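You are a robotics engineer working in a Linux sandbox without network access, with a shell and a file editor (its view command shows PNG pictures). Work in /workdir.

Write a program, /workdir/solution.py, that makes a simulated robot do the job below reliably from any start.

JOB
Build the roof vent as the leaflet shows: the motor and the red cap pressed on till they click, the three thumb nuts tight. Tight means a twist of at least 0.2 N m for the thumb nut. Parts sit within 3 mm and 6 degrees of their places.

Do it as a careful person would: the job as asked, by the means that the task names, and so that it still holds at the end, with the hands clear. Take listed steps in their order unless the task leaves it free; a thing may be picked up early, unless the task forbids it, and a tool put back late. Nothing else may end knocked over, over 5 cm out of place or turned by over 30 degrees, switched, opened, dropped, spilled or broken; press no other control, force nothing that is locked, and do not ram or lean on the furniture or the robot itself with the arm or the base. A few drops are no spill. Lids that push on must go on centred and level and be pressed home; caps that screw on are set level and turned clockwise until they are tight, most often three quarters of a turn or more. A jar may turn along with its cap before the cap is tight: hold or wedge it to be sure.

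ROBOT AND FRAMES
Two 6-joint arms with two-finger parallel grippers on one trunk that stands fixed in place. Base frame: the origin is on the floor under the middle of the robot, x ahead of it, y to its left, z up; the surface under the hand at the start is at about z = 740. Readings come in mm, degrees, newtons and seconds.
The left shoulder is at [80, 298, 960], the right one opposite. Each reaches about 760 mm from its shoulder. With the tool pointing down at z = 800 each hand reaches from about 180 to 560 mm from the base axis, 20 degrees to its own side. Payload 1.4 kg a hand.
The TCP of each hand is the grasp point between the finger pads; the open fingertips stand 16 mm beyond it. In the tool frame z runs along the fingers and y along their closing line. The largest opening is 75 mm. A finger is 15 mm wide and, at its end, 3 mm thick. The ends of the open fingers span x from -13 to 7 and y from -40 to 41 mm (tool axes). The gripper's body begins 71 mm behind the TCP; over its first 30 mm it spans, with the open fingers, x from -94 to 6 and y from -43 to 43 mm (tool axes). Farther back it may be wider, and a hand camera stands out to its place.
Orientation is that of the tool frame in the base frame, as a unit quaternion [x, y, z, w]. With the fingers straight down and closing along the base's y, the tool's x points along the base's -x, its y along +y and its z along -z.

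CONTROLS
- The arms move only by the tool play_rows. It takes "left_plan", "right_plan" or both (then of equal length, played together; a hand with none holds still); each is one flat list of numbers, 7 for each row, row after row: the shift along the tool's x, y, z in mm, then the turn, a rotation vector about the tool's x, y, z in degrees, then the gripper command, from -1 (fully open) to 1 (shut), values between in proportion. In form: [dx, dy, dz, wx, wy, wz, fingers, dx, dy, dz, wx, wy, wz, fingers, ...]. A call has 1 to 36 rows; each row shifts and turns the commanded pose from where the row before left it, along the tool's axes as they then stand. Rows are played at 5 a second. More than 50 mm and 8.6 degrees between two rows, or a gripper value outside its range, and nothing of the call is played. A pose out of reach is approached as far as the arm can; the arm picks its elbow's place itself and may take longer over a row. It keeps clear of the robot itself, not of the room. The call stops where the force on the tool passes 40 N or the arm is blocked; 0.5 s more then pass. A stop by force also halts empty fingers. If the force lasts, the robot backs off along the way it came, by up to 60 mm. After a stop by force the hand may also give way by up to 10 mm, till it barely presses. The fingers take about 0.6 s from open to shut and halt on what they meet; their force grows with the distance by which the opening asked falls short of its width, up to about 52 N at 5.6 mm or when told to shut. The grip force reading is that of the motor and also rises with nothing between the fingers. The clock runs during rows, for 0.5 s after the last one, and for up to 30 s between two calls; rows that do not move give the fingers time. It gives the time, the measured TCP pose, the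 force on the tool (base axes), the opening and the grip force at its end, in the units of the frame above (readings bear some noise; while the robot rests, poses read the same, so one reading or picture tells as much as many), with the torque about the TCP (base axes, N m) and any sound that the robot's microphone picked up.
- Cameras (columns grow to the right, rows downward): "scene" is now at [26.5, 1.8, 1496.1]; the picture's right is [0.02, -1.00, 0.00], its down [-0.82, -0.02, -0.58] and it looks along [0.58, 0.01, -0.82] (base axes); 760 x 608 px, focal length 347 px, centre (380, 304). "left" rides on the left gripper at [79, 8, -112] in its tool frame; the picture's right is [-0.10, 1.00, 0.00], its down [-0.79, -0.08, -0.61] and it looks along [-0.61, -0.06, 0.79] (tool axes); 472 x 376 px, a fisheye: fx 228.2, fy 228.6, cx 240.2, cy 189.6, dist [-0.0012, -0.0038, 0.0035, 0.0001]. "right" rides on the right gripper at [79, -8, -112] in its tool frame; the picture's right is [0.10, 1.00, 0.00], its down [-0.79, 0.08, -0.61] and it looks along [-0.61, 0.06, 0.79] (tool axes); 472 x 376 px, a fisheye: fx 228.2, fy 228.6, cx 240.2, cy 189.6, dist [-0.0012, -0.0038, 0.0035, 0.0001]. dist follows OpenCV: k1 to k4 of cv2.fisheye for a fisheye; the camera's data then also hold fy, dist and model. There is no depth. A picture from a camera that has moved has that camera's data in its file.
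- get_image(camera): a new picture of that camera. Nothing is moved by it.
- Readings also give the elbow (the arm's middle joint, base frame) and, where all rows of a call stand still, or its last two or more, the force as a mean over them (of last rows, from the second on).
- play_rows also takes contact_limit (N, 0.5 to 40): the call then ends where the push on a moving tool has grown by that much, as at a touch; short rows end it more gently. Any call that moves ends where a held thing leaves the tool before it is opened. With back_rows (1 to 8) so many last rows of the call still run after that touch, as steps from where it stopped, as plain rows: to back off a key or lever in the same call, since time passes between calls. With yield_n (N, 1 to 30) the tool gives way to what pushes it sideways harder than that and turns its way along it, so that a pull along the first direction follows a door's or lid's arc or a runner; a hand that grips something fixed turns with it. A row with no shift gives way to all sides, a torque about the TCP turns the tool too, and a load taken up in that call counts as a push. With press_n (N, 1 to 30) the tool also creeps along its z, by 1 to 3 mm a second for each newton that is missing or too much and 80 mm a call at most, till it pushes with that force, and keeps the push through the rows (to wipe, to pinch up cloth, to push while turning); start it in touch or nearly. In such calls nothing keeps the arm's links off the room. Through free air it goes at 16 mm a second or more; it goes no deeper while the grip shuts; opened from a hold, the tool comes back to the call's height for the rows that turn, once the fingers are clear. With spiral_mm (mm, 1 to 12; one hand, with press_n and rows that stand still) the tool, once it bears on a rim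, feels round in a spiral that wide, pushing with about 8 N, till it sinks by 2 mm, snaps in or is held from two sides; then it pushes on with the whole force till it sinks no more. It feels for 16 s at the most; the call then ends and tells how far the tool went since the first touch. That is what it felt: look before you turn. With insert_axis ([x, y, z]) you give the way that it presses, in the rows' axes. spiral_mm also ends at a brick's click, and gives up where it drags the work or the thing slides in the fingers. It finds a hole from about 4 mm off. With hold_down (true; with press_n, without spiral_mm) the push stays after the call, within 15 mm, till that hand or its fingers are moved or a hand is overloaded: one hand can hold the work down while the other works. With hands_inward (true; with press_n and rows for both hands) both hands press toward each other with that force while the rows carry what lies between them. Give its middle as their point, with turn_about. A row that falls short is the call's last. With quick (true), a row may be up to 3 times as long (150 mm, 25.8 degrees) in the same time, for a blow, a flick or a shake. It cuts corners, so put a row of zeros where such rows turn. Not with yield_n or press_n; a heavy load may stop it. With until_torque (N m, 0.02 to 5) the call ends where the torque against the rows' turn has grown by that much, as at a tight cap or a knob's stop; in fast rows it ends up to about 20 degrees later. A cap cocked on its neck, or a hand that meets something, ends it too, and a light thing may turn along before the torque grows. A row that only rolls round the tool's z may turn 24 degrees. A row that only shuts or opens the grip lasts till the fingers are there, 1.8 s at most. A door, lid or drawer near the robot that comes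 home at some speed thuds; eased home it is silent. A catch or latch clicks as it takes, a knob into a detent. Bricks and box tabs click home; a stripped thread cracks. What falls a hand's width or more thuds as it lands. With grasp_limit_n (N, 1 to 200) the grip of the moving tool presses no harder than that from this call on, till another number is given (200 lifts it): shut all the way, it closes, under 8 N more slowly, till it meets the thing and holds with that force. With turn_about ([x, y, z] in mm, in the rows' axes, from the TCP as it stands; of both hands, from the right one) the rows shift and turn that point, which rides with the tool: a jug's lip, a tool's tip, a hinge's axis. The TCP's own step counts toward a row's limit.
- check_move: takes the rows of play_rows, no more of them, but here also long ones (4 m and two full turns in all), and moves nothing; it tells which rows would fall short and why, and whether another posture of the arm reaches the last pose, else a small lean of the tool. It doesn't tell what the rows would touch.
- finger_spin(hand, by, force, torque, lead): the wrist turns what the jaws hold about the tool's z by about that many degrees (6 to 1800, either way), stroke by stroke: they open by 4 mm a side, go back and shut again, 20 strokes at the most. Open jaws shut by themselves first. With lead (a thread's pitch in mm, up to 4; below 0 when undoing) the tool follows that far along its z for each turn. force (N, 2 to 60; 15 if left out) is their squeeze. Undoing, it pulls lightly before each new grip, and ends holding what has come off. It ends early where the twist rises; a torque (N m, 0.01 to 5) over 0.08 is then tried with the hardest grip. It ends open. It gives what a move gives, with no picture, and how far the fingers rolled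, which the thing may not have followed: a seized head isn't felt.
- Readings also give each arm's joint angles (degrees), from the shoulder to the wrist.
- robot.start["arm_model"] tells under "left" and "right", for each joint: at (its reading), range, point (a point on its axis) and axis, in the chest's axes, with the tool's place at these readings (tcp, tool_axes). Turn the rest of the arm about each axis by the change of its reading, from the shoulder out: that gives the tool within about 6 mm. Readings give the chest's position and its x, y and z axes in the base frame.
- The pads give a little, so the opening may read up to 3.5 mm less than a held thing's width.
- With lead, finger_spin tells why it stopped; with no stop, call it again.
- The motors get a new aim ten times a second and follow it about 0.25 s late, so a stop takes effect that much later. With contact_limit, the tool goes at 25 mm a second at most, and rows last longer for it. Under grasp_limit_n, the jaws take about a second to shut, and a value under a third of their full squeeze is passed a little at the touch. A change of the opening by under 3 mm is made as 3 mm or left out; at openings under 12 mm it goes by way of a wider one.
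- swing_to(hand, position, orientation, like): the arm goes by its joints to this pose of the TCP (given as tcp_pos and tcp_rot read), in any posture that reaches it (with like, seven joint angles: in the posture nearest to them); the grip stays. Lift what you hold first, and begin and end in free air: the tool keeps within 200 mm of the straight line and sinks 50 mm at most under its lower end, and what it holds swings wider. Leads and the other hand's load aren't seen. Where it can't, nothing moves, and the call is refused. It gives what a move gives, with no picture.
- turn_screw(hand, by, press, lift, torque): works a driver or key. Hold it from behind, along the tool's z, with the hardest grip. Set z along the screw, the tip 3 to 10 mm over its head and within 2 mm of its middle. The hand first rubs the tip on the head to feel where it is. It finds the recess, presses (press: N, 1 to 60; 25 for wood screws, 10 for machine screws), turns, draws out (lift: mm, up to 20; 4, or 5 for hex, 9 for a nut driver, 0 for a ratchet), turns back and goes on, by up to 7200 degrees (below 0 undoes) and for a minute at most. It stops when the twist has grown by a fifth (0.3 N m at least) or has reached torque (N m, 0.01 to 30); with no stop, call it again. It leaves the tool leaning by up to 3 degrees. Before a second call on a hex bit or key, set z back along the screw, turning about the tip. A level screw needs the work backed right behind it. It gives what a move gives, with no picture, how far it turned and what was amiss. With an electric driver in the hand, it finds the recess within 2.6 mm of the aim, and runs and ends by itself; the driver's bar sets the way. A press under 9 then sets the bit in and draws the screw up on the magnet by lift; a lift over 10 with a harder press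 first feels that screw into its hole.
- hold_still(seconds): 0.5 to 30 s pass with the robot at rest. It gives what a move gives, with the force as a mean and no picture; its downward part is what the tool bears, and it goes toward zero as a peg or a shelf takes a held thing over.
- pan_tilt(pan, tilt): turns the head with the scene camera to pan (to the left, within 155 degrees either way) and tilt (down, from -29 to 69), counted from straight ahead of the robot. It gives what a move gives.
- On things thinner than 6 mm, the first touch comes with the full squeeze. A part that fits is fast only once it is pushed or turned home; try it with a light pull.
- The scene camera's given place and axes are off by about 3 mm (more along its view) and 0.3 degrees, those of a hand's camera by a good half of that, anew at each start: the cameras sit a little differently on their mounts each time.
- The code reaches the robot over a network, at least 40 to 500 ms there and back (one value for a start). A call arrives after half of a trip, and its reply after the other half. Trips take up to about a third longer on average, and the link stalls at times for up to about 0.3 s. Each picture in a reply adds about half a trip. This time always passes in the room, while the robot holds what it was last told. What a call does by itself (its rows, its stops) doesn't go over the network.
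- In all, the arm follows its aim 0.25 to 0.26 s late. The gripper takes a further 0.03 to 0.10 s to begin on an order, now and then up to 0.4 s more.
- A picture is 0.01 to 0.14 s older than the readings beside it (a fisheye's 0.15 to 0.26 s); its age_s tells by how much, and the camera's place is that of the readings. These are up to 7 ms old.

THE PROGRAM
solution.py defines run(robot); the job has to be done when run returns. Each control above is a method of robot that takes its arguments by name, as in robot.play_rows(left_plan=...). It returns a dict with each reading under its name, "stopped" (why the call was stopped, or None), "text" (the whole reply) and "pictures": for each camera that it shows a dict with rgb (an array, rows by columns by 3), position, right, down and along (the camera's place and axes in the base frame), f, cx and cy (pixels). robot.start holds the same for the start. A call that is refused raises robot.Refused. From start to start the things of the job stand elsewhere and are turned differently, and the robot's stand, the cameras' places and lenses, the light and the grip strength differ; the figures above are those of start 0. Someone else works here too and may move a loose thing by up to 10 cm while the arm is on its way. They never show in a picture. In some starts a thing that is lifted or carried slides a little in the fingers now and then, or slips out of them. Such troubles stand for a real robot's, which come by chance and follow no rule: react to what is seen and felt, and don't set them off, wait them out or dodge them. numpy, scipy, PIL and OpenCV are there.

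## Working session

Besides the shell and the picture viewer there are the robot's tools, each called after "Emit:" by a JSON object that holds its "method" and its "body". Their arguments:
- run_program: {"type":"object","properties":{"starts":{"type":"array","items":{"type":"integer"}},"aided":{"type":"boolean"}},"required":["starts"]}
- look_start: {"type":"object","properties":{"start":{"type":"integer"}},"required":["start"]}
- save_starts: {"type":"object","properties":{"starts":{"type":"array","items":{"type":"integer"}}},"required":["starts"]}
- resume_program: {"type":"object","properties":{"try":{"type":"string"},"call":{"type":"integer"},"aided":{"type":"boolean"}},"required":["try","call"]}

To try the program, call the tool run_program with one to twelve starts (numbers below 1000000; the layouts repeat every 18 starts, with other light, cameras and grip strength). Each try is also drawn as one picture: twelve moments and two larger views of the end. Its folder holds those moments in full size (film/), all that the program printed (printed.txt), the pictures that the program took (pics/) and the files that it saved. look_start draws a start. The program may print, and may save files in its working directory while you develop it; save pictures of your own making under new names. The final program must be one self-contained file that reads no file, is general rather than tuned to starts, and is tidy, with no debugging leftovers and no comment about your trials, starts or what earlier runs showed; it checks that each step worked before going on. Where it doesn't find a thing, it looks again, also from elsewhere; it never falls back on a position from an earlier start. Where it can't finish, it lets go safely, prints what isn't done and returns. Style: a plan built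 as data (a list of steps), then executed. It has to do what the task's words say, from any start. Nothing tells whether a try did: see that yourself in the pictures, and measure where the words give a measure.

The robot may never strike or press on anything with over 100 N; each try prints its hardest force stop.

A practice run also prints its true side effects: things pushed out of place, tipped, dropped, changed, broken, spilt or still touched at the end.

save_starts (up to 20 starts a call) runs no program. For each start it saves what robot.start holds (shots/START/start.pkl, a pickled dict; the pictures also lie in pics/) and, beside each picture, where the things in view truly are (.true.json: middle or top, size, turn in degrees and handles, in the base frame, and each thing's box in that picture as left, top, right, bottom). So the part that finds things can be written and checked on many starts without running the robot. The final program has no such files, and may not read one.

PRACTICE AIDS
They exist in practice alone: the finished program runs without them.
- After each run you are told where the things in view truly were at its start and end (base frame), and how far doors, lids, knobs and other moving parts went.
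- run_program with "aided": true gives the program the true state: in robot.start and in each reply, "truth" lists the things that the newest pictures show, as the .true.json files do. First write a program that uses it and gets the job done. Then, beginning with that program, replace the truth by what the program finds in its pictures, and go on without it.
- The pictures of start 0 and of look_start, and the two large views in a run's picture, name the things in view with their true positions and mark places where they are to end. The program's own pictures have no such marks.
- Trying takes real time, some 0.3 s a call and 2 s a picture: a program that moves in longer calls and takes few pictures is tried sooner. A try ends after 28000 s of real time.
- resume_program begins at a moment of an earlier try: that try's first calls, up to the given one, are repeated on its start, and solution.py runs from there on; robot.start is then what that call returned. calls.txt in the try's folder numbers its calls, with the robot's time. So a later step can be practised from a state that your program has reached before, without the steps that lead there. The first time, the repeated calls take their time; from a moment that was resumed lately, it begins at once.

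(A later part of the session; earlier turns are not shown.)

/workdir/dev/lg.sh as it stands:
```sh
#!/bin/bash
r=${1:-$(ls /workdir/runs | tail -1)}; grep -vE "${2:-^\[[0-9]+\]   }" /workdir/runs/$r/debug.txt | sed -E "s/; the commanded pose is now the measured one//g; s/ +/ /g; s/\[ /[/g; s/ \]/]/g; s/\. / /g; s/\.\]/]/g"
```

Emit:
{"method": "run_program", "body": {"starts": [265,266,267,268,269,270,271,272,273,274,275,276], "aided": true}}

```text
start 265: the program ran to its end; ended at 870 s after 374 calls; force stops 0; side effects: none; picture: runs/041_start265/film.png
truly, at the start (base frame, mm): fan wheel middle [620.0, 295.0, 752.0], turned -83.0 degrees; fly screen middle [707.0, 477.0, 764.0], turned -94.0 degrees; vent dome middle [538.0, -199.0, 768.0], turned -68.0 degrees; spacer sleeve middle [436.0, 270.0, 777.0], turned -125.0 degrees; spacer sleeve middle [407.0, 229.0, 777.0], turned -125.0 degrees; spacer sleeve middle [378.0, 188.0, 777.0], turned -125.0 degrees; fan motor middle [462.0, 315.0, 786.0], turned -125.0 degrees; shaft cap middle [416.0, 347.0, 761.0], turned -125.0 degrees; thumb nut middle [390.0, 302.0, 759.0], turned -125.0 degrees; thumb nut middle [361.0, 261.0, 759.0], turned -125.0 degrees; thumb nut middle [332.0, 220.0, 759.0], turned -125.0 degrees; parts board middle [398.0, 265.0, 752.0], turned -125.0 degrees
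truly, at the end (base frame, mm): fan wheel middle [620.0, 295.0, 752.0], turned -83.0 degrees; fly screen middle [707.0, 477.0, 764.0], turned -94.0 degrees; vent dome middle [579.0, 99.0, 854.0], turned 30.0 degrees; spacer sleeve middle [540.0, 33.0, 821.0], turned -139.0 degrees; fan motor middle [462.0, 315.0, 786.0], turned -125.0 degrees; shaft cap middle [416.0, 347.0, 761.0], turned -125.0 degrees; thumb nut middle [390.0, 302.0, 759.0], turned -125.0 degrees; thumb nut middle [361.0, 261.0, 759.0], turned -125.0 degrees; thumb nut middle [656.0, 100.0, 863.0], turned 39.0 degrees; parts board middle [398.0, 265.0, 752.0], turned -125.0 degrees
dome: the dome slipped out of the fingers; trying again
nut 0: dropped; trying again

start 266: the program ran to its end; ended at 820 s after 288 calls; force stops 0; side effects: none; picture: runs/041_start266/film.png
truly, at the start (base frame, mm): fan wheel middle [650.0, 228.0, 752.0], turned -102.0 degrees; fly screen middle [686.0, 380.0, 764.0], turned -96.0 degrees; vent dome middle [566.0, -233.0, 768.0], turned -54.0 degrees; spacer sleeve middle [535.0, 301.0, 777.0], turned -98.0 degrees; spacer sleeve middle [529.0, 252.0, 777.0], turned -98.0 degrees; spacer sleeve middle [522.0, 202.0, 777.0], turned -98.0 degrees; fan motor middle [538.0, 353.0, 786.0], turned -98.0 degrees; shaft cap middle [482.0, 361.0, 761.0], turned -98.0 degrees; thumb nut middle [480.0, 309.0, 759.0], turned -98.0 degrees; thumb nut middle [473.0, 259.0, 759.0], turned -98.0 degrees; thumb nut middle [466.0, 210.0, 759.0], turned -98.0 degrees
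truly, at the end (base frame, mm): fan wheel middle [650.0, 228.0, 752.0], turned -102.0 degrees; fly screen middle [686.0, 380.0, 764.0], turned -96.0 degrees; vent dome middle [579.0, -1.0, 854.0], turned -90.0 degrees; spacer sleeve middle [541.0, -67.0, 821.0], turned -137.0 degrees; fan motor middle [537.0, 353.0, 786.0], turned -98.0 degrees; shaft cap middle [482.0, 361.0, 761.0], turned -98.0 degrees; thumb nut middle [479.0, 309.0, 759.0], turned -98.0 degrees; thumb nut middle [540.0, 67.0, 863.0], turned -103.0 degrees; thumb nut middle [465.0, 210.0, 759.0], turned -98.0 degrees; parts board middle [503.0, 280.0, 752.0], turned -98.0 degrees
nut 1: dropped; trying again

start 267: the program ran to its end; ended at 650 s after 252 calls; force stops 0; side effects: none; picture: runs/041_start267/film.png
truly, at the start (base frame, mm): fan wheel middle [640.0, 209.0, 752.0], turned -101.0 degrees; fly screen middle [662.0, 379.0, 764.0], turned -82.0 degrees; vent dome middle [507.0, -246.0, 768.0], turned -105.0 degrees; spacer sleeve middle [480.0, 305.0, 777.0], turned -75.0 degrees; spacer sleeve middle [493.0, 256.0, 777.0], turned -75.0 degrees; spacer sleeve middle [507.0, 208.0, 777.0], turned -75.0 degrees; fan motor middle [463.0, 354.0, 786.0], turned -75.0 degrees; shaft cap middle [409.0, 339.0, 761.0], turned -75.0 degrees; thumb nut middle [426.0, 290.0, 759.0], turned -75.0 degrees; thumb nut middle [439.0, 242.0, 759.0], turned -75.0 degrees; thumb nut middle [453.0, 193.0, 759.0], turned -75.0 degrees; parts board middle [460.0, 273.0, 752.0], turned -75.0 degrees
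truly, at the end (base frame, mm): fan wheel middle [640.0, 209.0, 752.0], turned -101.0 degrees; fly screen middle [662.0, 379.0, 764.0], turned -82.0 degrees; vent dome middle [579.0, -1.0, 854.0], turned -90.0 degrees; spacer sleeve middle [540.0, -66.0, 821.0], turned -139.0 degrees; fan motor middle [462.0, 354.0, 786.0], turned -75.0 degrees; shaft cap middle [408.0, 339.0, 761.0], turned -75.0 degrees; thumb nut middle [541.0, -67.0, 863.0], turned -126.0 degrees; thumb nut middle [438.0, 242.0, 759.0], turned -75.0 degrees; thumb nut middle [451.0, 193.0, 759.0], turned -75.0 degrees; parts board middle [459.0, 273.0, 752.0], turned -75.0 degrees
nut 2: dropped; trying again

start 268: the program ran to its end; ended at 790 s after 270 calls; force stops 0; side effects: none; picture: runs/041_start268/film.png
truly, at the start (base frame, mm): fan wheel middle [678.0, 179.0, 752.0], turned -101.0 degrees; fly screen middle [740.0, 376.0, 764.0], turned -98.0 degrees; vent dome middle [516.0, -309.0, 768.0], turned -84.0 degrees; spacer sleeve middle [493.0, 217.0, 777.0], turned -121.0 degrees; spacer sleeve middle [467.0, 174.0, 777.0], turned -121.0 degrees; spacer sleeve middle [441.0, 131.0, 777.0], turned -121.0 degrees; fan motor middle [516.0, 264.0, 786.0], turned -121.0 degrees; shaft cap middle [468.0, 293.0, 761.0], turned -121.0 degrees; thumb nut middle [445.0, 246.0, 759.0], turned -121.0 degrees; thumb nut middle [419.0, 203.0, 759.0], turned -121.0 degrees; thumb nut middle [393.0, 160.0, 759.0], turned -121.0 degrees; parts board middle [456.0, 210.0, 752.0], turned -121.0 degrees
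truly, at the end (base frame, mm): fan wheel middle [678.0, 179.0, 752.0], turned -101.0 degrees; fly screen middle [740.0, 376.0, 764.0], turned -98.0 degrees; vent dome middle [579.0, 0.0, 854.0], turned -90.0 degrees; spacer sleeve middle [540.0, -67.0, 821.0], turned -148.0 degrees; fan motor middle [515.0, 264.0, 786.0], turned -121.0 degrees; shaft cap middle [467.0, 293.0, 761.0], turned -121.0 degrees; thumb nut middle [444.0, 246.0, 759.0], turned -121.0 degrees; thumb nut middle [418.0, 204.0, 759.0], turned -121.0 degrees; thumb nut middle [751.0, 110.0, 748.0], turned -127.0 degrees; parts board middle [455.0, 210.0, 752.0], turned -121.0 degrees
nut 0: dropped; trying again
nut 0: the thumb nut is nowhere to be seen; trying again
nut 0: the thumb nut is nowhere to be seen; trying again
nut 0: the thumb nut is nowhere to be seen; trying again

start 269: the program ran to its end; ended at 422 s after 208 calls; force stops 0; side effects: none; picture: runs/041_start269/film.png
truly, at the start (base frame, mm): fan wheel middle [673.0, 218.0, 752.0], turned -120.0 degrees; fly screen middle [705.0, 378.0, 764.0], turned -103.0 degrees; vent dome middle [526.0, -303.0, 768.0], turned -88.0 degrees; spacer sleeve middle [493.0, 305.0, 777.0], turned -76.0 degrees; spacer sleeve middle [505.0, 256.0, 777.0], turned -76.0 degrees; spacer sleeve middle [517.0, 208.0, 777.0], turned -76.0 degrees; fan motor middle [477.0, 354.0, 786.0], turned -76.0 degrees; shaft cap middle [423.0, 341.0, 761.0], turned -76.0 degrees; thumb nut middle [439.0, 291.0, 759.0], turned -76.0 degrees; thumb nut middle [451.0, 243.0, 759.0], turned -76.0 degrees; thumb nut middle [463.0, 194.0, 759.0], turned -76.0 degrees; parts board middle [472.0, 274.0, 752.0], turned -76.0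 degrees
truly, at the end (base frame, mm): fan wheel middle [673.0, 218.0, 752.0], turned -120.0 degrees; fly screen middle [705.0, 378.0, 764.0], turned -103.0 degrees; vent dome middle [579.0, 0.0, 854.0], turned -90.0 degrees; spacer sleeve middle [541.0, -67.0, 821.0], turned -126.0 degrees; fan motor middle [476.0, 354.0, 786.0], turned -76.0 degrees; shaft cap middle [422.0, 341.0, 761.0], turned -76.0 degrees; thumb nut middle [438.0, 291.0, 759.0], turned -76.0 degrees; thumb nut middle [450.0, 243.0, 759.0], turned -76.0 degrees; thumb nut middle [462.0, 194.0, 759.0], turned -76.0 degrees; parts board middle [472.0, 274.0, 752.0], turned -76.0 degrees
dome: dropped; trying again

start 270: the program ran to its end; ended at 761 s after 237 calls; force stops 0; side effects: none; picture: runs/041_start270/film.png
truly, at the start (base frame, mm): fan wheel middle [627.0, 190.0, 752.0], turned -73.0 degrees; fly screen middle [667.0, 398.0, 764.0], turned -61.0 degrees; vent dome middle [560.0, -235.0, 768.0], turned -93.0 degrees; spacer sleeve middle [479.0, 293.0, 777.0], turned -80.0 degrees; spacer sleeve middle [487.0, 244.0, 777.0], turned -80.0 degrees; spacer sleeve middle [496.0, 195.0, 777.0], turned -80.0 degrees; fan motor middle [466.0, 344.0, 786.0], turned -80.0 degrees; shaft cap middle [411.0, 335.0, 761.0], turned -80.0 degrees; thumb nut middle [424.0, 284.0, 759.0], turned -80.0 degrees; thumb nut middle [432.0, 235.0, 759.0], turned -80.0 degrees; thumb nut middle [441.0, 185.0, 759.0], turned -80.0 degrees; parts board middle [456.0, 264.0, 752.0], turned -80.0 degrees
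truly, at the end (base frame, mm): fan wheel middle [627.0, 190.0, 752.0], turned -73.0 degrees; fly screen middle [577.0, 0.0, 820.0], turned -115.0 degrees; vent dome middle [560.0, -235.0, 768.0], turned -93.0 degrees; spacer sleeve middle [479.0, 293.0, 777.0], turned -80.0 degrees; spacer sleeve middle [487.0, 244.0, 777.0], turned -80.0 degrees; spacer sleeve middle [651.0, 36.0, 802.0], turned -6.0 degrees; fan motor middle [466.0, 344.0, 786.0], turned -80.0 degrees; shaft cap middle [411.0, 335.0, 761.0], turned -80.0 degrees; thumb nut middle [424.0, 284.0, 759.0], turned -80.0 degrees; thumb nut middle [432.0, 235.0, 759.0], turned -80.0 degrees; thumb nut middle [441.0, 185.0, 759.0], turned -80.0 degrees; parts board middle [456.0, 264.0, 752.0], turned -80.0 degrees
sleeve 0: dropped; trying again
sleeve 0: no hand gets at the fallen sleeve; trying again
sleeve 0: the sleeve is nowhere to be seen; trying again
sleeve 0: the sleeve is nowhere to be seen; trying again

start 271: the program ran to its end; ended at 349 s after 147 calls; force stops 0; side effects: none; picture: runs/041_start271/film.png
truly, at the start (base frame, mm): fan wheel middle [665.0, 218.0, 752.0], turned -97.0 degrees; fly screen middle [686.0, 395.0, 764.0], turned -65.0 degrees; vent dome middle [583.0, -308.0, 768.0], turned -98.0 degrees; spacer sleeve middle [525.0, 264.0, 777.0], turned -93.0 degrees; spacer sleeve middle [523.0, 214.0, 777.0], turned -93.0 degrees; spacer sleeve middle [520.0, 164.0, 777.0], turned -93.0 degrees; fan motor middle [524.0, 316.0, 786.0], turned -93.0 degrees; shaft cap middle [468.0, 319.0, 761.0], turned -93.0 degrees; thumb nut middle [469.0, 267.0, 759.0], turned -93.0 degrees; thumb nut middle [467.0, 217.0, 759.0], turned -93.0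 degrees; thumb nut middle [464.0, 167.0, 759.0], turned -93.0 degrees; parts board middle [496.0, 240.0, 752.0], turned -93.0 degrees
truly, at the end (base frame, mm): fan wheel middle [665.0, 218.0, 752.0], turned -97.0 degrees; fly screen middle [686.0, 395.0, 764.0], turned -65.0 degrees; vent dome middle [583.0, -308.0, 768.0], turned -98.0 degrees; spacer sleeve middle [523.0, 264.0, 777.0], turned -93.0 degrees; spacer sleeve middle [520.0, 214.0, 777.0], turned -94.0 degrees; spacer sleeve middle [518.0, 164.0, 777.0], turned -95.0 degrees; fan motor middle [493.0, 168.0, 768.0], turned -163.0 degrees; shaft cap middle [467.0, 319.0, 761.0], turned -93.0 degrees; thumb nut middle [468.0, 267.0, 759.0], turned -93.0 degrees; thumb nut middle [465.0, 217.0, 759.0], turned -93.0 degrees; thumb nut middle [461.0, 168.0, 759.0], turned -86.0 degrees; parts board middle [494.0, 241.0, 752.0], turned -93.0 degrees
motor: dropped; trying again
motor: the jaws missed the motor; trying again
motor: the jaws missed the motor; trying again
motor: the jaws missed the motor; trying again

start 272: the program ran to its end; ended at 521 s after 192 calls; force stops 0; side effects: none; picture: runs/041_start272/film.png
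truly, at the start (base frame, mm): fan wheel middle [639.0, 223.0, 752.0], turned -90.0 degrees; fly screen middle [631.0, 372.0, 764.0], turned -77.0 degrees; vent dome middle [504.0, -244.0, 768.0], turned -72.0 degrees; spacer sleeve middle [509.0, 304.0, 777.0], turned -92.0 degrees; spacer sleeve middle [507.0, 254.0, 777.0], turned -92.0 degrees; spacer sleeve middle [506.0, 204.0, 777.0], turned -92.0 degrees; fan motor middle [507.0, 356.0, 786.0], turned -92.0 degrees; shaft cap middle [451.0, 358.0, 761.0], turned -92.0 degrees; thumb nut middle [453.0, 306.0, 759.0], turned -92.0 degrees; thumb nut middle [452.0, 256.0, 759.0], turned -92.0 degrees; thumb nut middle [450.0, 206.0, 759.0], turned -92.0 degrees; parts board middle [480.0, 280.0, 752.0], turned -92.0 degrees
truly, at the end (base frame, mm): fan wheel middle [579.0, 1.0, 814.0], turned -102.0 degrees; fly screen middle [631.0, 372.0, 764.0], turned -77.0 degrees; vent dome middle [504.0, -244.0, 768.0], turned -72.0 degrees; spacer sleeve middle [509.0, 304.0, 777.0], turned -92.0 degrees; spacer sleeve middle [507.0, 254.0, 777.0], turned -92.0 degrees; spacer sleeve middle [506.0, 204.0, 777.0], turned -92.0 degrees; fan motor middle [579.0, 0.0, 796.0], turned -129.0 degrees; shaft cap middle [579.0, 0.0, 835.0], turned -168.0 degrees; thumb nut middle [453.0, 306.0, 759.0], turned -92.0 degrees; thumb nut middle [451.0, 256.0, 759.0], turned -92.0 degrees; thumb nut middle [450.0, 206.0, 759.0], turned -92.0 degrees; parts board middle [480.0, 280.0, 752.0], turned -92.0 degrees
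wheel: the fan wheel is not where it was; trying again
cap: dropped; trying again

start 273: the program ran to its end; ended at 626 s after 269 calls; force stops 0; side effects: none; picture: runs/041_start273/film.png
truly, at the start (base frame, mm): fan wheel middle [667.0, 208.0, 752.0], turned -80.0 degrees; fly screen middle [611.0, 362.0, 764.0], turned -78.0 degrees; vent dome middle [561.0, -284.0, 768.0], turned -88.0 degrees; spacer sleeve middle [494.0, 260.0, 777.0], turned -89.0 degrees; spacer sleeve middle [495.0, 210.0, 777.0], turned -89.0 degrees; spacer sleeve middle [495.0, 160.0, 777.0], turned -89.0 degrees; fan motor middle [489.0, 312.0, 786.0], turned -89.0 degrees; shaft cap middle [434.0, 311.0, 761.0], turned -89.0 degrees; thumb nut middle [438.0, 259.0, 759.0], turned -89.0 degrees; thumb nut middle [439.0, 209.0, 759.0], turned -89.0 degrees; thumb nut middle [439.0, 159.0, 759.0], turned -89.0 degrees; parts board middle [466.0, 235.0, 752.0], turned -89.0 degrees
truly, at the end (base frame, mm): fan wheel middle [667.0, 208.0, 752.0], turned -80.0 degrees; fly screen middle [611.0, 362.0, 764.0], turned -78.0 degrees; vent dome middle [579.0, 0.0, 854.0], turned -90.0 degrees; spacer sleeve middle [540.0, -67.0, 821.0], turned -119.0 degrees; fan motor middle [487.0, 313.0, 786.0], turned -91.0 degrees; shaft cap middle [431.0, 314.0, 761.0], turned -91.0 degrees; thumb nut middle [434.0, 262.0, 759.0], turned -91.0 degrees; thumb nut middle [541.0, 67.0, 863.0], turned -74.0 degrees; thumb nut middle [432.0, 162.0, 759.0], turned -91.0 degrees; parts board middle [462.0, 236.0, 752.0], turned -91.0 degrees
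nut 1: dropped; trying again

start 274: the program ran to its end; ended at 477 s after 190 calls; force stops 0; side effects: none; picture: runs/041_start274/film.png
truly, at the start (base frame, mm): fan wheel middle [561.0, 177.0, 752.0], turned -113.0 degrees; fly screen middle [577.0, 393.0, 764.0], turned -60.0 degrees; vent dome middle [548.0, -307.0, 768.0], turned -63.0 degrees; spacer sleeve middle [441.0, 290.0, 777.0], turned -91.0 degrees; spacer sleeve middle [440.0, 240.0, 777.0], turned -91.0 degrees; spacer sleeve middle [439.0, 190.0, 777.0], turned -91.0 degrees; fan motor middle [438.0, 343.0, 786.0], turned -91.0 degrees; shaft cap middle [382.0, 344.0, 761.0], turned -91.0 degrees; thumb nut middle [385.0, 292.0, 759.0], turned -91.0 degrees; thumb nut middle [384.0, 242.0, 759.0], turned -91.0 degrees; thumb nut middle [383.0, 192.0, 759.0], turned -91.0 degrees; parts board middle [413.0, 266.0, 752.0], turned -91.0 degrees
truly, at the end (base frame, mm): fan wheel middle [561.0, 177.0, 752.0], turned -113.0 degrees; fly screen middle [577.0, 393.0, 764.0], turned -60.0 degrees; vent dome middle [580.0, -1.0, 854.0], turned 30.0 degrees; spacer sleeve middle [541.0, -67.0, 821.0], turned -127.0 degrees; fan motor middle [438.0, 343.0, 786.0], turned -91.0 degrees; shaft cap middle [382.0, 344.0, 761.0], turned -91.0 degrees; thumb nut middle [385.0, 292.0, 759.0], turned -91.0 degrees; thumb nut middle [384.0, 242.0, 759.0], turned -91.0 degrees; thumb nut middle [383.0, 192.0, 759.0], turned -91.0 degrees; parts board middle [412.0, 266.0, 752.0], turned -91.0 degrees
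dome: dropped; trying again

start 275: the program ran to its end; ended at 539 s after 190 calls; force stops 0; side effects: none; picture: runs/041_start275/film.png
truly, at the start (base frame, mm): fan wheel middle [701.0, 193.0, 752.0], turned -115.0 degrees; fly screen middle [713.0, 383.0, 764.0], turned -51.0 degrees; vent dome middle [513.0, -255.0, 768.0], turned -111.0 degrees; spacer sleeve middle [438.0, 264.0, 777.0], turned -61.0 degrees; spacer sleeve middle [463.0, 221.0, 777.0], turned -61.0 degrees; spacer sleeve middle [487.0, 177.0, 777.0], turned -61.0 degrees; fan motor middle [409.0, 308.0, 786.0], turned -61.0 degrees; shaft cap middle [361.0, 280.0, 761.0], turned -61.0 degrees; thumb nut middle [389.0, 237.0, 759.0], turned -61.0 degrees; thumb nut middle [414.0, 193.0, 759.0], turned -61.0 degrees; thumb nut middle [438.0, 150.0, 759.0], turned -61.0 degrees; parts board middle [426.0, 229.0, 752.0], turned -61.0 degrees
truly, at the end (base frame, mm): fan wheel middle [701.0, 193.0, 752.0], turned -115.0 degrees; fly screen middle [580.0, 2.0, 820.0], turned -113.0 degrees; vent dome middle [513.0, -255.0, 768.0], turned -111.0 degrees; spacer sleeve middle [540.0, -67.0, 821.0], turned 28.0 degrees; spacer sleeve middle [463.0, 221.0, 777.0], turned -61.0 degrees; spacer sleeve middle [487.0, 177.0, 777.0], turned -61.0 degrees; fan motor middle [409.0, 308.0, 786.0], turned -61.0 degrees; shaft cap middle [360.0, 280.0, 761.0], turned -61.0 degrees; thumb nut middle [389.0, 237.0, 759.0], turned -61.0 degrees; thumb nut middle [414.0, 193.0, 759.0], turned -61.0 degrees; thumb nut middle [438.0, 150.0, 759.0], turned -61.0 degrees; parts board middle [426.0, 229.0, 752.0], turned -61.0 degrees
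sleeve 2: dropped; trying again
sleeve 2: the sleeve has rolled away; trying again

start 276: the program ran to its end; ended at 887 s after 470 calls; force stops 0; side effects: none; picture: runs/041_start276/film.png
truly, at the start (base frame, mm): fan wheel middle [659.0, 207.0, 752.0], turned -86.0 degrees; fly screen middle [685.0, 367.0, 764.0], turned -58.0 degrees; vent dome middle [514.0, -282.0, 768.0], turned -113.0 degrees; spacer sleeve middle [538.0, 280.0, 777.0], turned -92.0 degrees; spacer sleeve middle [536.0, 230.0, 777.0], turned -92.0 degrees; spacer sleeve middle [534.0, 180.0, 777.0], turned -92.0 degrees; fan motor middle [536.0, 332.0, 786.0], turned -92.0 degrees; shaft cap middle [480.0, 334.0, 761.0], turned -92.0 degrees; thumb nut middle [482.0, 282.0, 759.0], turned -92.0 degrees; thumb nut middle [480.0, 232.0, 759.0], turned -92.0 degrees; thumb nut middle [478.0, 182.0, 759.0], turned -92.0 degrees
truly, at the end (base frame, mm): fan wheel middle [580.0, 0.0, 814.0], turned -129.0 degrees; fly screen middle [685.0, 367.0, 764.0], turned -58.0 degrees; vent dome middle [514.0, -282.0, 768.0], turned -113.0 degrees; spacer sleeve middle [538.0, 280.0, 777.0], turned -92.0 degrees; spacer sleeve middle [536.0, 230.0, 777.0], turned -92.0 degrees; spacer sleeve middle [534.0, 180.0, 777.0], turned -92.0 degrees; fan motor middle [579.0, 0.0, 796.0], turned -89.0 degrees; shaft cap middle [341.0, 154.0, 749.0], turned -118.0 degrees; thumb nut middle [482.0, 282.0, 759.0], turned -92.0 degrees; thumb nut middle [480.0, 232.0, 759.0], turned -92.0 degrees; thumb nut middle [478.0, 182.0, 759.0], turned -92.0 degrees; parts board middle [509.0, 256.0, 752.0], turned -92.0 degrees
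wheel: the fan wheel is hard to reach from this side; trying again
cap: dropped; trying again
cap: the red cap does not go in; trying again
cap: the red cap does not go in; trying again
cap: the red cap does not go in; trying again
```

```bash
cd /workdir && for s in 268 270 271 276; do echo "=== $s"; bash dev/lg.sh 041_start$s | awk '/DROP/{f=1} f' | grep -v "^\[[0-9]*\] \(align\|SNAP\|stroke\)" | cut -c1-170 | head -48; done
```

```text
=== 268
[158] DROP nut 0 [69 3 170]
[158] RECOVER nut 0 Lost('dropped') ['carry_out', 'install', 'dropper']
[159] jaws (46.8,) gap 46.6 grip 0.0 F [-2 0 0]
[160] jaws (56.0,) gap 55.9 grip 0.0 F [1 0 0]
[162] jaws (75,) gap 74.7 grip 0.1 F [0 -1 0]
[163] M38 l[-0.3 -0.3 0.1][-0 0 -0.2] vent 0.93/150 
[166] jaws (75,) gap 74.7 grip 0.0 F [0 0 0]
[167] M39 l[0.1 0.9 0.4][0 0 0.1] vent 0.95/177 
[170] jaws (75,) gap 74.7 grip 0.0 F [0 0 0]
[171] M40 r[-0.1 -0 -0][-0.1 -0 0.1] vent 0.93/152 
[174] jaws (75,) gap 74.7 grip 0.0 F [-1 0 0]
[175] M41 r[0.2 -0.7 0.4][-0.2 -0 -0.1] vent 0.98/178 
[175] M42 nut 0[0.1 -0.1 0.3][0 0.1 -0] 0.03/69 vent 0.96/614 g2
[175] INSPECT nut 0 False [0.1 116.6] seat 110.3 TRUE [751 110 8] y-127 t180 f0
[178] GLIMPSE nut 0 [722 104 744] 0.09
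[178] GLIMPSE nut 0 [404 190 756] 0.20
[178] GLIMPSE nut 0 [406 187 756] 0.21
[180] GLIMPSE nut 0 [722 104 744] 0.06
[180] GLIMPSE nut 0 [434 226 756] 0.16
[180] GLIMPSE nut 0 [430 238 756] 0.15
[182] GLIMPSE nut 0 [722 110 744] 0.14
[182] GLIMPSE nut 0 [476 115 744] 0.13
[182] GLIMPSE nut 0 [454 121 756] 0.20
[185] GLIMPSE nut 0 [513 -156 740] 0.00
[185] GLIMPSE nut 0 [461 103 744] 0.32
[192] M43 l[0.6 1 0.5][0.1 -0.1 0.2] vent 0.77/197 
[194] M44 l[-0.8 0.6 -0.4][-0 0.1 0.1] vent 0.77/206 
[196] M45 l[-0.4 0.5 0.6][0 0 0.2] vent 0.99/88 
[196] EXAMINE nut 0.11 v 3 at [461 119 746] tilt 0 err [43 -85.2 -13.1] true tilt 0 4s
[200] GLIMPSE nut 0 [722 104 744] 0.08
[200] GLIMPSE nut 0 [410 181 756] 0.20
[200] GLIMPSE nut 0 [406 187 756] 0.21
[202] GLIMPSE nut 0 [722 104 744] 0.05
[202] GLIMPSE nut 0 [434 226 756] 0.19
[202] GLIMPSE nut 0 [430 238 756] 0.16
[204] GLIMPSE nut 0 [722 110 744] 0.14
[204] GLIMPSE nut 0 [437 251 756] 0.13
[204] GLIMPSE nut 0 [430 235 756] 0.18
[207] GLIMPSE nut 0 [513 -156 740] 0.00
[207] GLIMPSE nut 0 [476 118 744] 0.24
[207] GLIMPSE nut 0 [708 305 740] 0.18
[208] EXAMINE nut 0.24 v 4 at [626 -20 878] tilt 89 err [-125.1 -130.3 129.5] true tilt 180 8s
[208] RECOVER nut 0 Lost('the thumb nut is nowhere to be seen') ['carry_out', 'counted', 'recover', 'search', 'find']
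[210] jaws (75,) gap 74.7 grip 0.1 F [0 0 0]
[211] M46 r[0.1 -0.1 -0.1][-0.1 -0.1 0] vent 0.95/146 
[213] jaws (75,) gap 74.7 grip 0.0 F [-1 0 0]
[214] M47 r[0.3 -1.4 0.5][-0.2 -0.1 -0.1] vent 0.98/178 
[217] jaws (75,) gap 74.7 grip 0.1 F [0 1 1]
=== 270
[66] DROP sleeve 0 [77 -1 142]
[66] RECOVER sleeve 0 Lost('dropped') ['carry_out', 'install', 'dropper']
[67] jaws (33.3,) gap 33.3 grip 0.1 F [0 -1 0]
[69] jaws (75,) gap 74.5 grip 0.0 F [0 0 0]
[70] M17 l[0.4 0.2 0.1][0 -0.1 0.2] vent 0.82/309 
[72] jaws (75,) gap 74.5 grip 0.1 F [0 0 -1]
[73] M18 l[0.4 0.7 0.8][-0 -0.1 0] vent 0.89/298 
[77] jaws (75,) gap 75.0 grip 0.0 F [0 0 0]
[78] M19 r[-0.9 0.8 -0.5][0 0.1 0.2] vent 0.80/316 
[80] jaws (75,) gap 75.0 grip 0.0 F [0 0 -1]
[81] M20 r[-0.3 -0.5 0.7][0 0 -0] vent 0.91/298 
[81] M21 sleeve 0[-1 -0.4 -0.2][0.3 -0.9 0] 0.12/40 vent 0.86/1096 g2
[81] INSPECT sleeve 0 False [1.1 55.3] seat 55 TRUE [651 36 62] y-6 t90 f53
[84] GLIMPSE sleeve 0 [553 -133 740] 0.57
[86] M22 r[0.1 2.3 -0.8][0.3 -0.1 0] vent 0.82/213 
[89] M23 r[0.8 0 1][0.1 -0.1 -0.1] vent 0.90/272 
[91] M24 r[-0.2 -0.1 0.2][0 0 -0.2] vent 0.93/278 
[91] EXAMINE sleeve 0.2 v 3 at [550 -130 760] tilt 85 err [-100.5 -166.3 -41.9] true tilt 90 5s
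[94] GLIMPSE sleeve 0 [526 -139 722] 0.49
[94] GLIMPSE sleeve 0 [573 -133 722] 0.51
[96] M25 r[-0.6 0.4 -0.7][0.2 -0 -0.1] vent 0.76/213 
[98] M26 r[0.5 1.2 0.7][0.1 -0.1 -0] vent 0.88/235 
[100] M27 r[-0.5 0 0.2][0.1 0.1 -0.1] vent 0.90/291 
[100] EXAMINE sleeve 0 v 3 at [571 -135 752] tilt 71 err [-80.5 -171.4 -50.3] true tilt 90 6s
[103] GLIMPSE sleeve 0 [526 -139 722] 0.49
[103] GLIMPSE sleeve 0 [533 -136 722] 0.51
[105] M28 r[-0.4 0.6 -0.7][0.4 0.1 -0.1] vent 0.94/208 
[107] M29 r[0.2 -0.2 0.3][0 -0.1 -0.1] vent 0.88/217 
[109] M30 r[-0.2 -0.5 0.2][-0.1 0.1 -0.1] vent 0.93/227 
[109] EXAMINE sleeve 0.7 v 3 at [547 -141 734] tilt 87 err [-103.8 -177.2 -68] true tilt 90 4s
[109] RECOVER sleeve 0 Trouble('no hand gets at the fallen sleeve') ['carry_out', 'install', 'fetch', 'stand_up']
[111] jaws (75,) gap 75.0 grip 0.0 F [1 1 0]
[112] M31 r[-0.7 0.7 -0.8][-0.1 0.1 0.2] vent 0.78/311 
[114] jaws (75,) gap 75.0 grip 0.2 F [0 0 0]
[115] M32 r[-0.1 -0.8 0.5][-0.1 -0 0] vent 0.89/298 
[119] jaws (75,) gap 74.5 grip 0.1 F [0 0 0]
[120] M33 l[-0.1 -0.7 -0.3][0 -0.1 -0] vent 0.82/307 
[122] jaws (75,) gap 74.5 grip 0.1 F [0 0 0]
[123] M34 l[0.2 0.5 0.7][-0 -0.1 -0] vent 0.90/294 
[123] M35 sleeve 0[-1.4 1.4 0.2][-1.2 -1.3 -0] 0.37/38 vent 0.86/1092 g2
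[123] INSPECT sleeve 0 False [2 55.7] seat 55 TRUE [651 36 62] y-6 t90 f53
[126] GLIMPSE sleeve 0 [546 -134 722] 0.57
[128] M36 r[-0.1 0.6 -0.8][0.2 0.1 -0] vent 0.84/206 
[130] M37 r[0.3 -0.2 0.7][-0 -0.1 0] vent 0.81/258 
[132] M38 r[0.2 -0.9 -0.1][-0 0 -0.1] vent 0.93/266 
[132] EXAMINE sleeve 0 v 3 at [533 -144 737] tilt 82 err [-117.6 -180.4 -64.9] true tilt 90 5s
[135] GLIMPSE sleeve 0 [579 -134 722] 0.47
[135] GLIMPSE sleeve 0 [573 -133 722] 0.50
=== 271
[30] DROP motor [-27 48 148]
[30] RECOVER motor Lost('dropped') ['carry_out', 'install', 'dropper']
[31] jaws (51.8,) gap 51.8 grip 0.1 F [1 -1 -1]
[34] jaws (75,) gap 75.0 grip 0.1 F [0 0 0]
[35] M10 l[0.2 0.3 0.2][0.1 -0.1 0] vent 0.97/447 
[37] jaws (75,) gap 75.0 grip 0.1 F [0 0 0]
[38] M11 l[0.3 0.7 0.4][0.1 -0.1 0] vent 0.97/465 
[41] jaws (75,) gap 75.0 grip 0.1 F [-1 -1 -1]
[42] M12 r[-0.1 0.9 0.6][0.1 -0 -0] vent 0.95/474 
[44] jaws (75,) gap 75.0 grip 0.1 F [0 0 0]
[45] M13 r[0.2 -0.2 0.4][-0.1 0 -0] vent 0.90/466 
[45] M14 motor[-1.2 0.4 -1.5][0.3 -2 0] 0.36/207 vent 0.94/1651 g2
[45] INSPECT motor False [1.2 13.5] seat 14.5 TRUE [496 170 28] y-166 t90 f5
[48] GLIMPSE motor [508 158 746] 0.60
[50] M15 l[0.8 0.9 0.5][0.1 -0.1 0.1] vent 0.81/291 
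[52] M16 l[-1.2 0.3 -0.8][-0.1 0.2 -0.1] vent 0.85/323 
[54] M17 l[1.2 -0.7 0.5][-0 -0.1 0.1] vent 0.96/255 
[54] EXAMINE motor 0.61 v 3 at [498 180 767] tilt 89 err [2.4 9.9 -0.8] true tilt 90 12s
[54] turnover l[-10 az-75 50>-39]
[56] M18 l[0.8 -0 0.6][0 -0.1 0] motor[-0.9 0.3 0.6][0.2 0 -1] 0.54/129 vent 0.81/179 
[57] SEEN spacer sleeve [516 164 778] yaw -105.0 tilt 12
[67] jaws (0, 50, 7) gap 43.1 grip 48.4 F [-1 1 -1]
[68] jaws (46,) gap 46.2 grip 0.1 F [1 0 0]
[68] RECOVER motor Lost('the jaws missed the motor') ['carry_out', 'install', 'fetch', 'stand_up', 'seize']
[69] jaws (58.2,) gap 58.2 grip 0.1 F [0 1 0]
[71] jaws (75,) gap 75.0 grip 0.1 F [0 -1 0]
[72] M19 l[0.2 0.1 -0.1][0.1 -0.1 0.1] vent 0.95/471 
[74] jaws (75,) gap 75.0 grip 0.0 F [0 0 0]
[75] M20 l[0.4 0.8 0.2][0.1 -0.1 0.1] vent 0.93/465 
[78] jaws (75,) gap 75.0 grip 0.0 F [-1 0 -1]
[79] M21 r[-0.1 0.6 0.4][0.1 -0 -0] vent 0.95/473 
[81] jaws (75,) gap 75.0 grip 0.1 F [-1 0 -1]
[82] M22 r[-0.2 0.1 0.1][-0.1 0 0.1] vent 0.91/466 
[82] M23 motor[-1.5 0.1 -0.9][-0.3 -2.2 -0] 0.30/203 vent 0.94/1657 g2
[82] INSPECT motor False [1.5 14.1] seat 14.5 TRUE [493 169 28] y-164 t90 f5
[86] GLIMPSE motor [504 157 746] 0.62
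[89] M24 l[0.3 0.7 0.2][0.1 -0 0.1] vent 0.82/288 
[91] M25 l[-0.5 0.3 -0.7][-0.1 0.2 -0] vent 0.85/321 
[93] M26 l[-0.1 -0.6 0.2][0 -0 -0] vent 0.94/225 
[93] EXAMINE motor 0.62 v 3 at [495 179 767] tilt 89 err [2.2 10.1 -0.5] true tilt 90 11s
[93] turnover l[-10 az-74 50>-39]
[95] M27 l[0.8 0.5 0.5][0 -0.1 0.1] motor[-0.9 -0.4 0.5][0.2 0.1 -1.1] 0.54/126 vent 0.83/182 
[97] SEEN fan motor [492 169 768] yaw -164.0 tilt 90
[105] jaws (0, 50, 7) gap 43.1 grip 48.8 F [1 0 0]
[106] jaws (46,) gap 46.2 grip 0.4 F [1 0 1]
[106] RECOVER motor Lost('the jaws missed the motor') ['carry_out', 'install', 'fetch', 'stand_up', 'seize']
[107] jaws (58.2,) gap 58.2 grip 0.1 F [1 0 0]
[110] jaws (75,) gap 75.0 grip 0.0 F [0 1 -1]
=== 276
[95] DROP cap [-22 32 150]
[95] RECOVER cap Lost('dropped') ['carry_out', 'install', 'dropper']
[96] jaws (37.8,) gap 37.8 grip 0.0 F [2 0 0]
[98] jaws (75,) gap 74.8 grip 0.0 F [0 0 0]
[99] M26 l[0 0.4 -0.3][0.3 -0.2 0] vent 0.92/433 
[101] jaws (75,) gap 74.8 grip 0.1 F [0 0 0]
[102] M27 l[1.4 2.1 0.3][0.2 -0.1 0.4] vent 0.93/438 
[106] jaws (75,) gap 75.0 grip 0.0 F [0 0 0]
[107] M28 r[-0.5 0.1 -0.4][-0.1 0 0.1] vent 0.94/428 
[109] jaws (75,) gap 75.0 grip 0.1 F [0 0 0]
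[110] M29 r[0.2 -0.5 0.5][0 -0.1 0] vent 0.95/429 
[110] M30 cap[0 0 -3.5][0 0 0] 0.00/48 vent 0.94/1583 g2
[110] INSPECT cap False [0 82.5] seat 85.5 TRUE [433 88 9] y-158 t129 f-5
[113] GLIMPSE cap [435 84 740] 0.89
[115] M31 l[-0.8 0.4 -0.9][0.2 0.2 0] vent 0.90/279 
[117] M32 l[-0.1 1.7 -0.3][0.2 0.1 0.1] vent 0.85/235 
[119] M33 l[-1.1 1.5 -0.4][0.3 0.2 0.1] vent 0.95/121 
[119] EXAMINE cap 0.96 v 3 at [433 84 751] tilt 55 err [0.2 -3.9 2.4] true tilt 129 3s
[119] turnover l[27 az4 20>-35]
[119] turnover r[26 az4 30>-25]
[121] M34 l[0.3 0.2 0][0 -0 0.1] cap[-0.3 0 -0.1][-0.1 0.2 -0.6] 1.00/27 vent 0.92/157 
[123] jaws (0, 40, 7) gap 18.0 grip 34.3 F [-1 0 -1]
[125] SEEN shaft cap [350 149 760] yaw -120.0 tilt 180
[129] jaws (30,) gap 30.0 grip 0.0 F [0 0 0]
[133] M35 l[-0.2 1.2 -0.7][0.2 0.2 0.3] vent 0.91/104 
[135] M36 l[-0.1 0.8 -0.1][0 0 0.2] vent 0.93/109 
[137] M37 l[0 0 0][0 0 0] vent 0.00/0 
[137] EXAMINE cap 0.96 v 3 at [349 144 751] tilt 0 err [4.6 -4.6 2.4] true tilt 179 4s
[137] grips l 31 [(-28, 52, 1), (-30, 52, 1)]
[139] M38 l[-0.6 0.5 -1][0 0.2 0.3] cap[-0 0.5 0.2][0 0 0] 1.00/20 vent 0.91/215 g2
[139] grips l 31 [(-28, 52, 1), (-30, 52, 1)]
[141] M39 l[0.2 0.1 0.5][-0.1 -0 0.1] cap[-0.5 -0.5 0.1][0 0 0] 0.82/33 vent 0.74/110 g2
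[143] M40 l[0.8 0.5 0.6][0 -0.2 0.2] cap[-0.2 0.3 -1.3][0 0 0] 0.89/27 vent 0.35/92 g2
[146] jaws (0, 40, 7) gap 18.0 grip 34.2 F [0 0 0]
[152] M41 l[-0.3 -0 -0][0.2 -0.1 -0.3] r[0.6 -0.3 0.8][0 -0.1 -0.1] cap[0.1 0 1.1][-0 -0 0] 0.64/25 vent 0.90/857 g2
[152] sight foot [1.5 -0.8 114.7] ax [-0 -0] F [-1 0 0] gap 18.0 TRUE [583 -2 121] y-122 t180 f112
[152] present foot [1.5 -0.8 114.7] ax [-0 -0] F [-1 0 0] gap 18.0 
[157] M42 l[-0.2 -0.4 -0][-0 -0 -0] r[0 0 0.1][-0 -0 0] cap[-0.5 -0.1 1.3][-0 -0 0] 0.62/26 vent 0.91/887 g2
[157] sight foot [1.9 -1.4 102.1] ax [0 -0] F [2 -2 1] gap 18.0 TRUE [582 -1 109] y-122 t180 f100
[162] M43 l[-0.6 -0.9 -0.1][0 0 -0.1] r[-0 0 -0.1][0 0 -0] cap[-0.5 0.2 0.6][0 -0 -0] 0.88/24 vent 0.91/891 g2
[162] sight foot [0.9 -1.3 100.7] ax [0.01 0] F [-1 1 0] gap 18.0 TRUE [580 -1 108] y-122 t179 f98
[163] dip[6.2] foot [0.6 -2.3 99.8] ax [0.01 0] F [-1 1 2] gap 18.0 
[164] wiggle[] foot [1 -2.2 99.2] ax [0.01 0] F [-1 2 5] gap 18.0 
[166] M44 l[0.8 0.3 0.7][-0.2 -0.2 0.1] r[0 0 0][0 -0 0] cap[-0.1 0.1 0.5][-0 -0 0] 0.88/24 vent 0.91/891 g3
[166] sight foot [2.2 -2.2 99.7] ax [0.01 0] F [-1 2 5] gap 18.0 TRUE [582 -2 107] y-122 t179 f98
[171] M45 l[0.9 1.7 -0.1][0.1 -0 0.2] r[0.1 0.1 0.1][0 -0 0] cap[-0.1 -0 0.4][-0 -0 -0] 0.79/24 vent 0.92/882 g2
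[171] sight foot [2.1 1 102.8] ax [0.01 -0.01] F [1 0 0] gap 18.0 TRUE [582 1 110] y-121 t179 f101
[174] M46 l[-0.3 -0.4 0.1][0 0 -0.1] r[0.1 0 0][0 -0 0] cap[0 0 -0.1][0 -0 -0] 0.75/24 vent 0.92/877 g2
```

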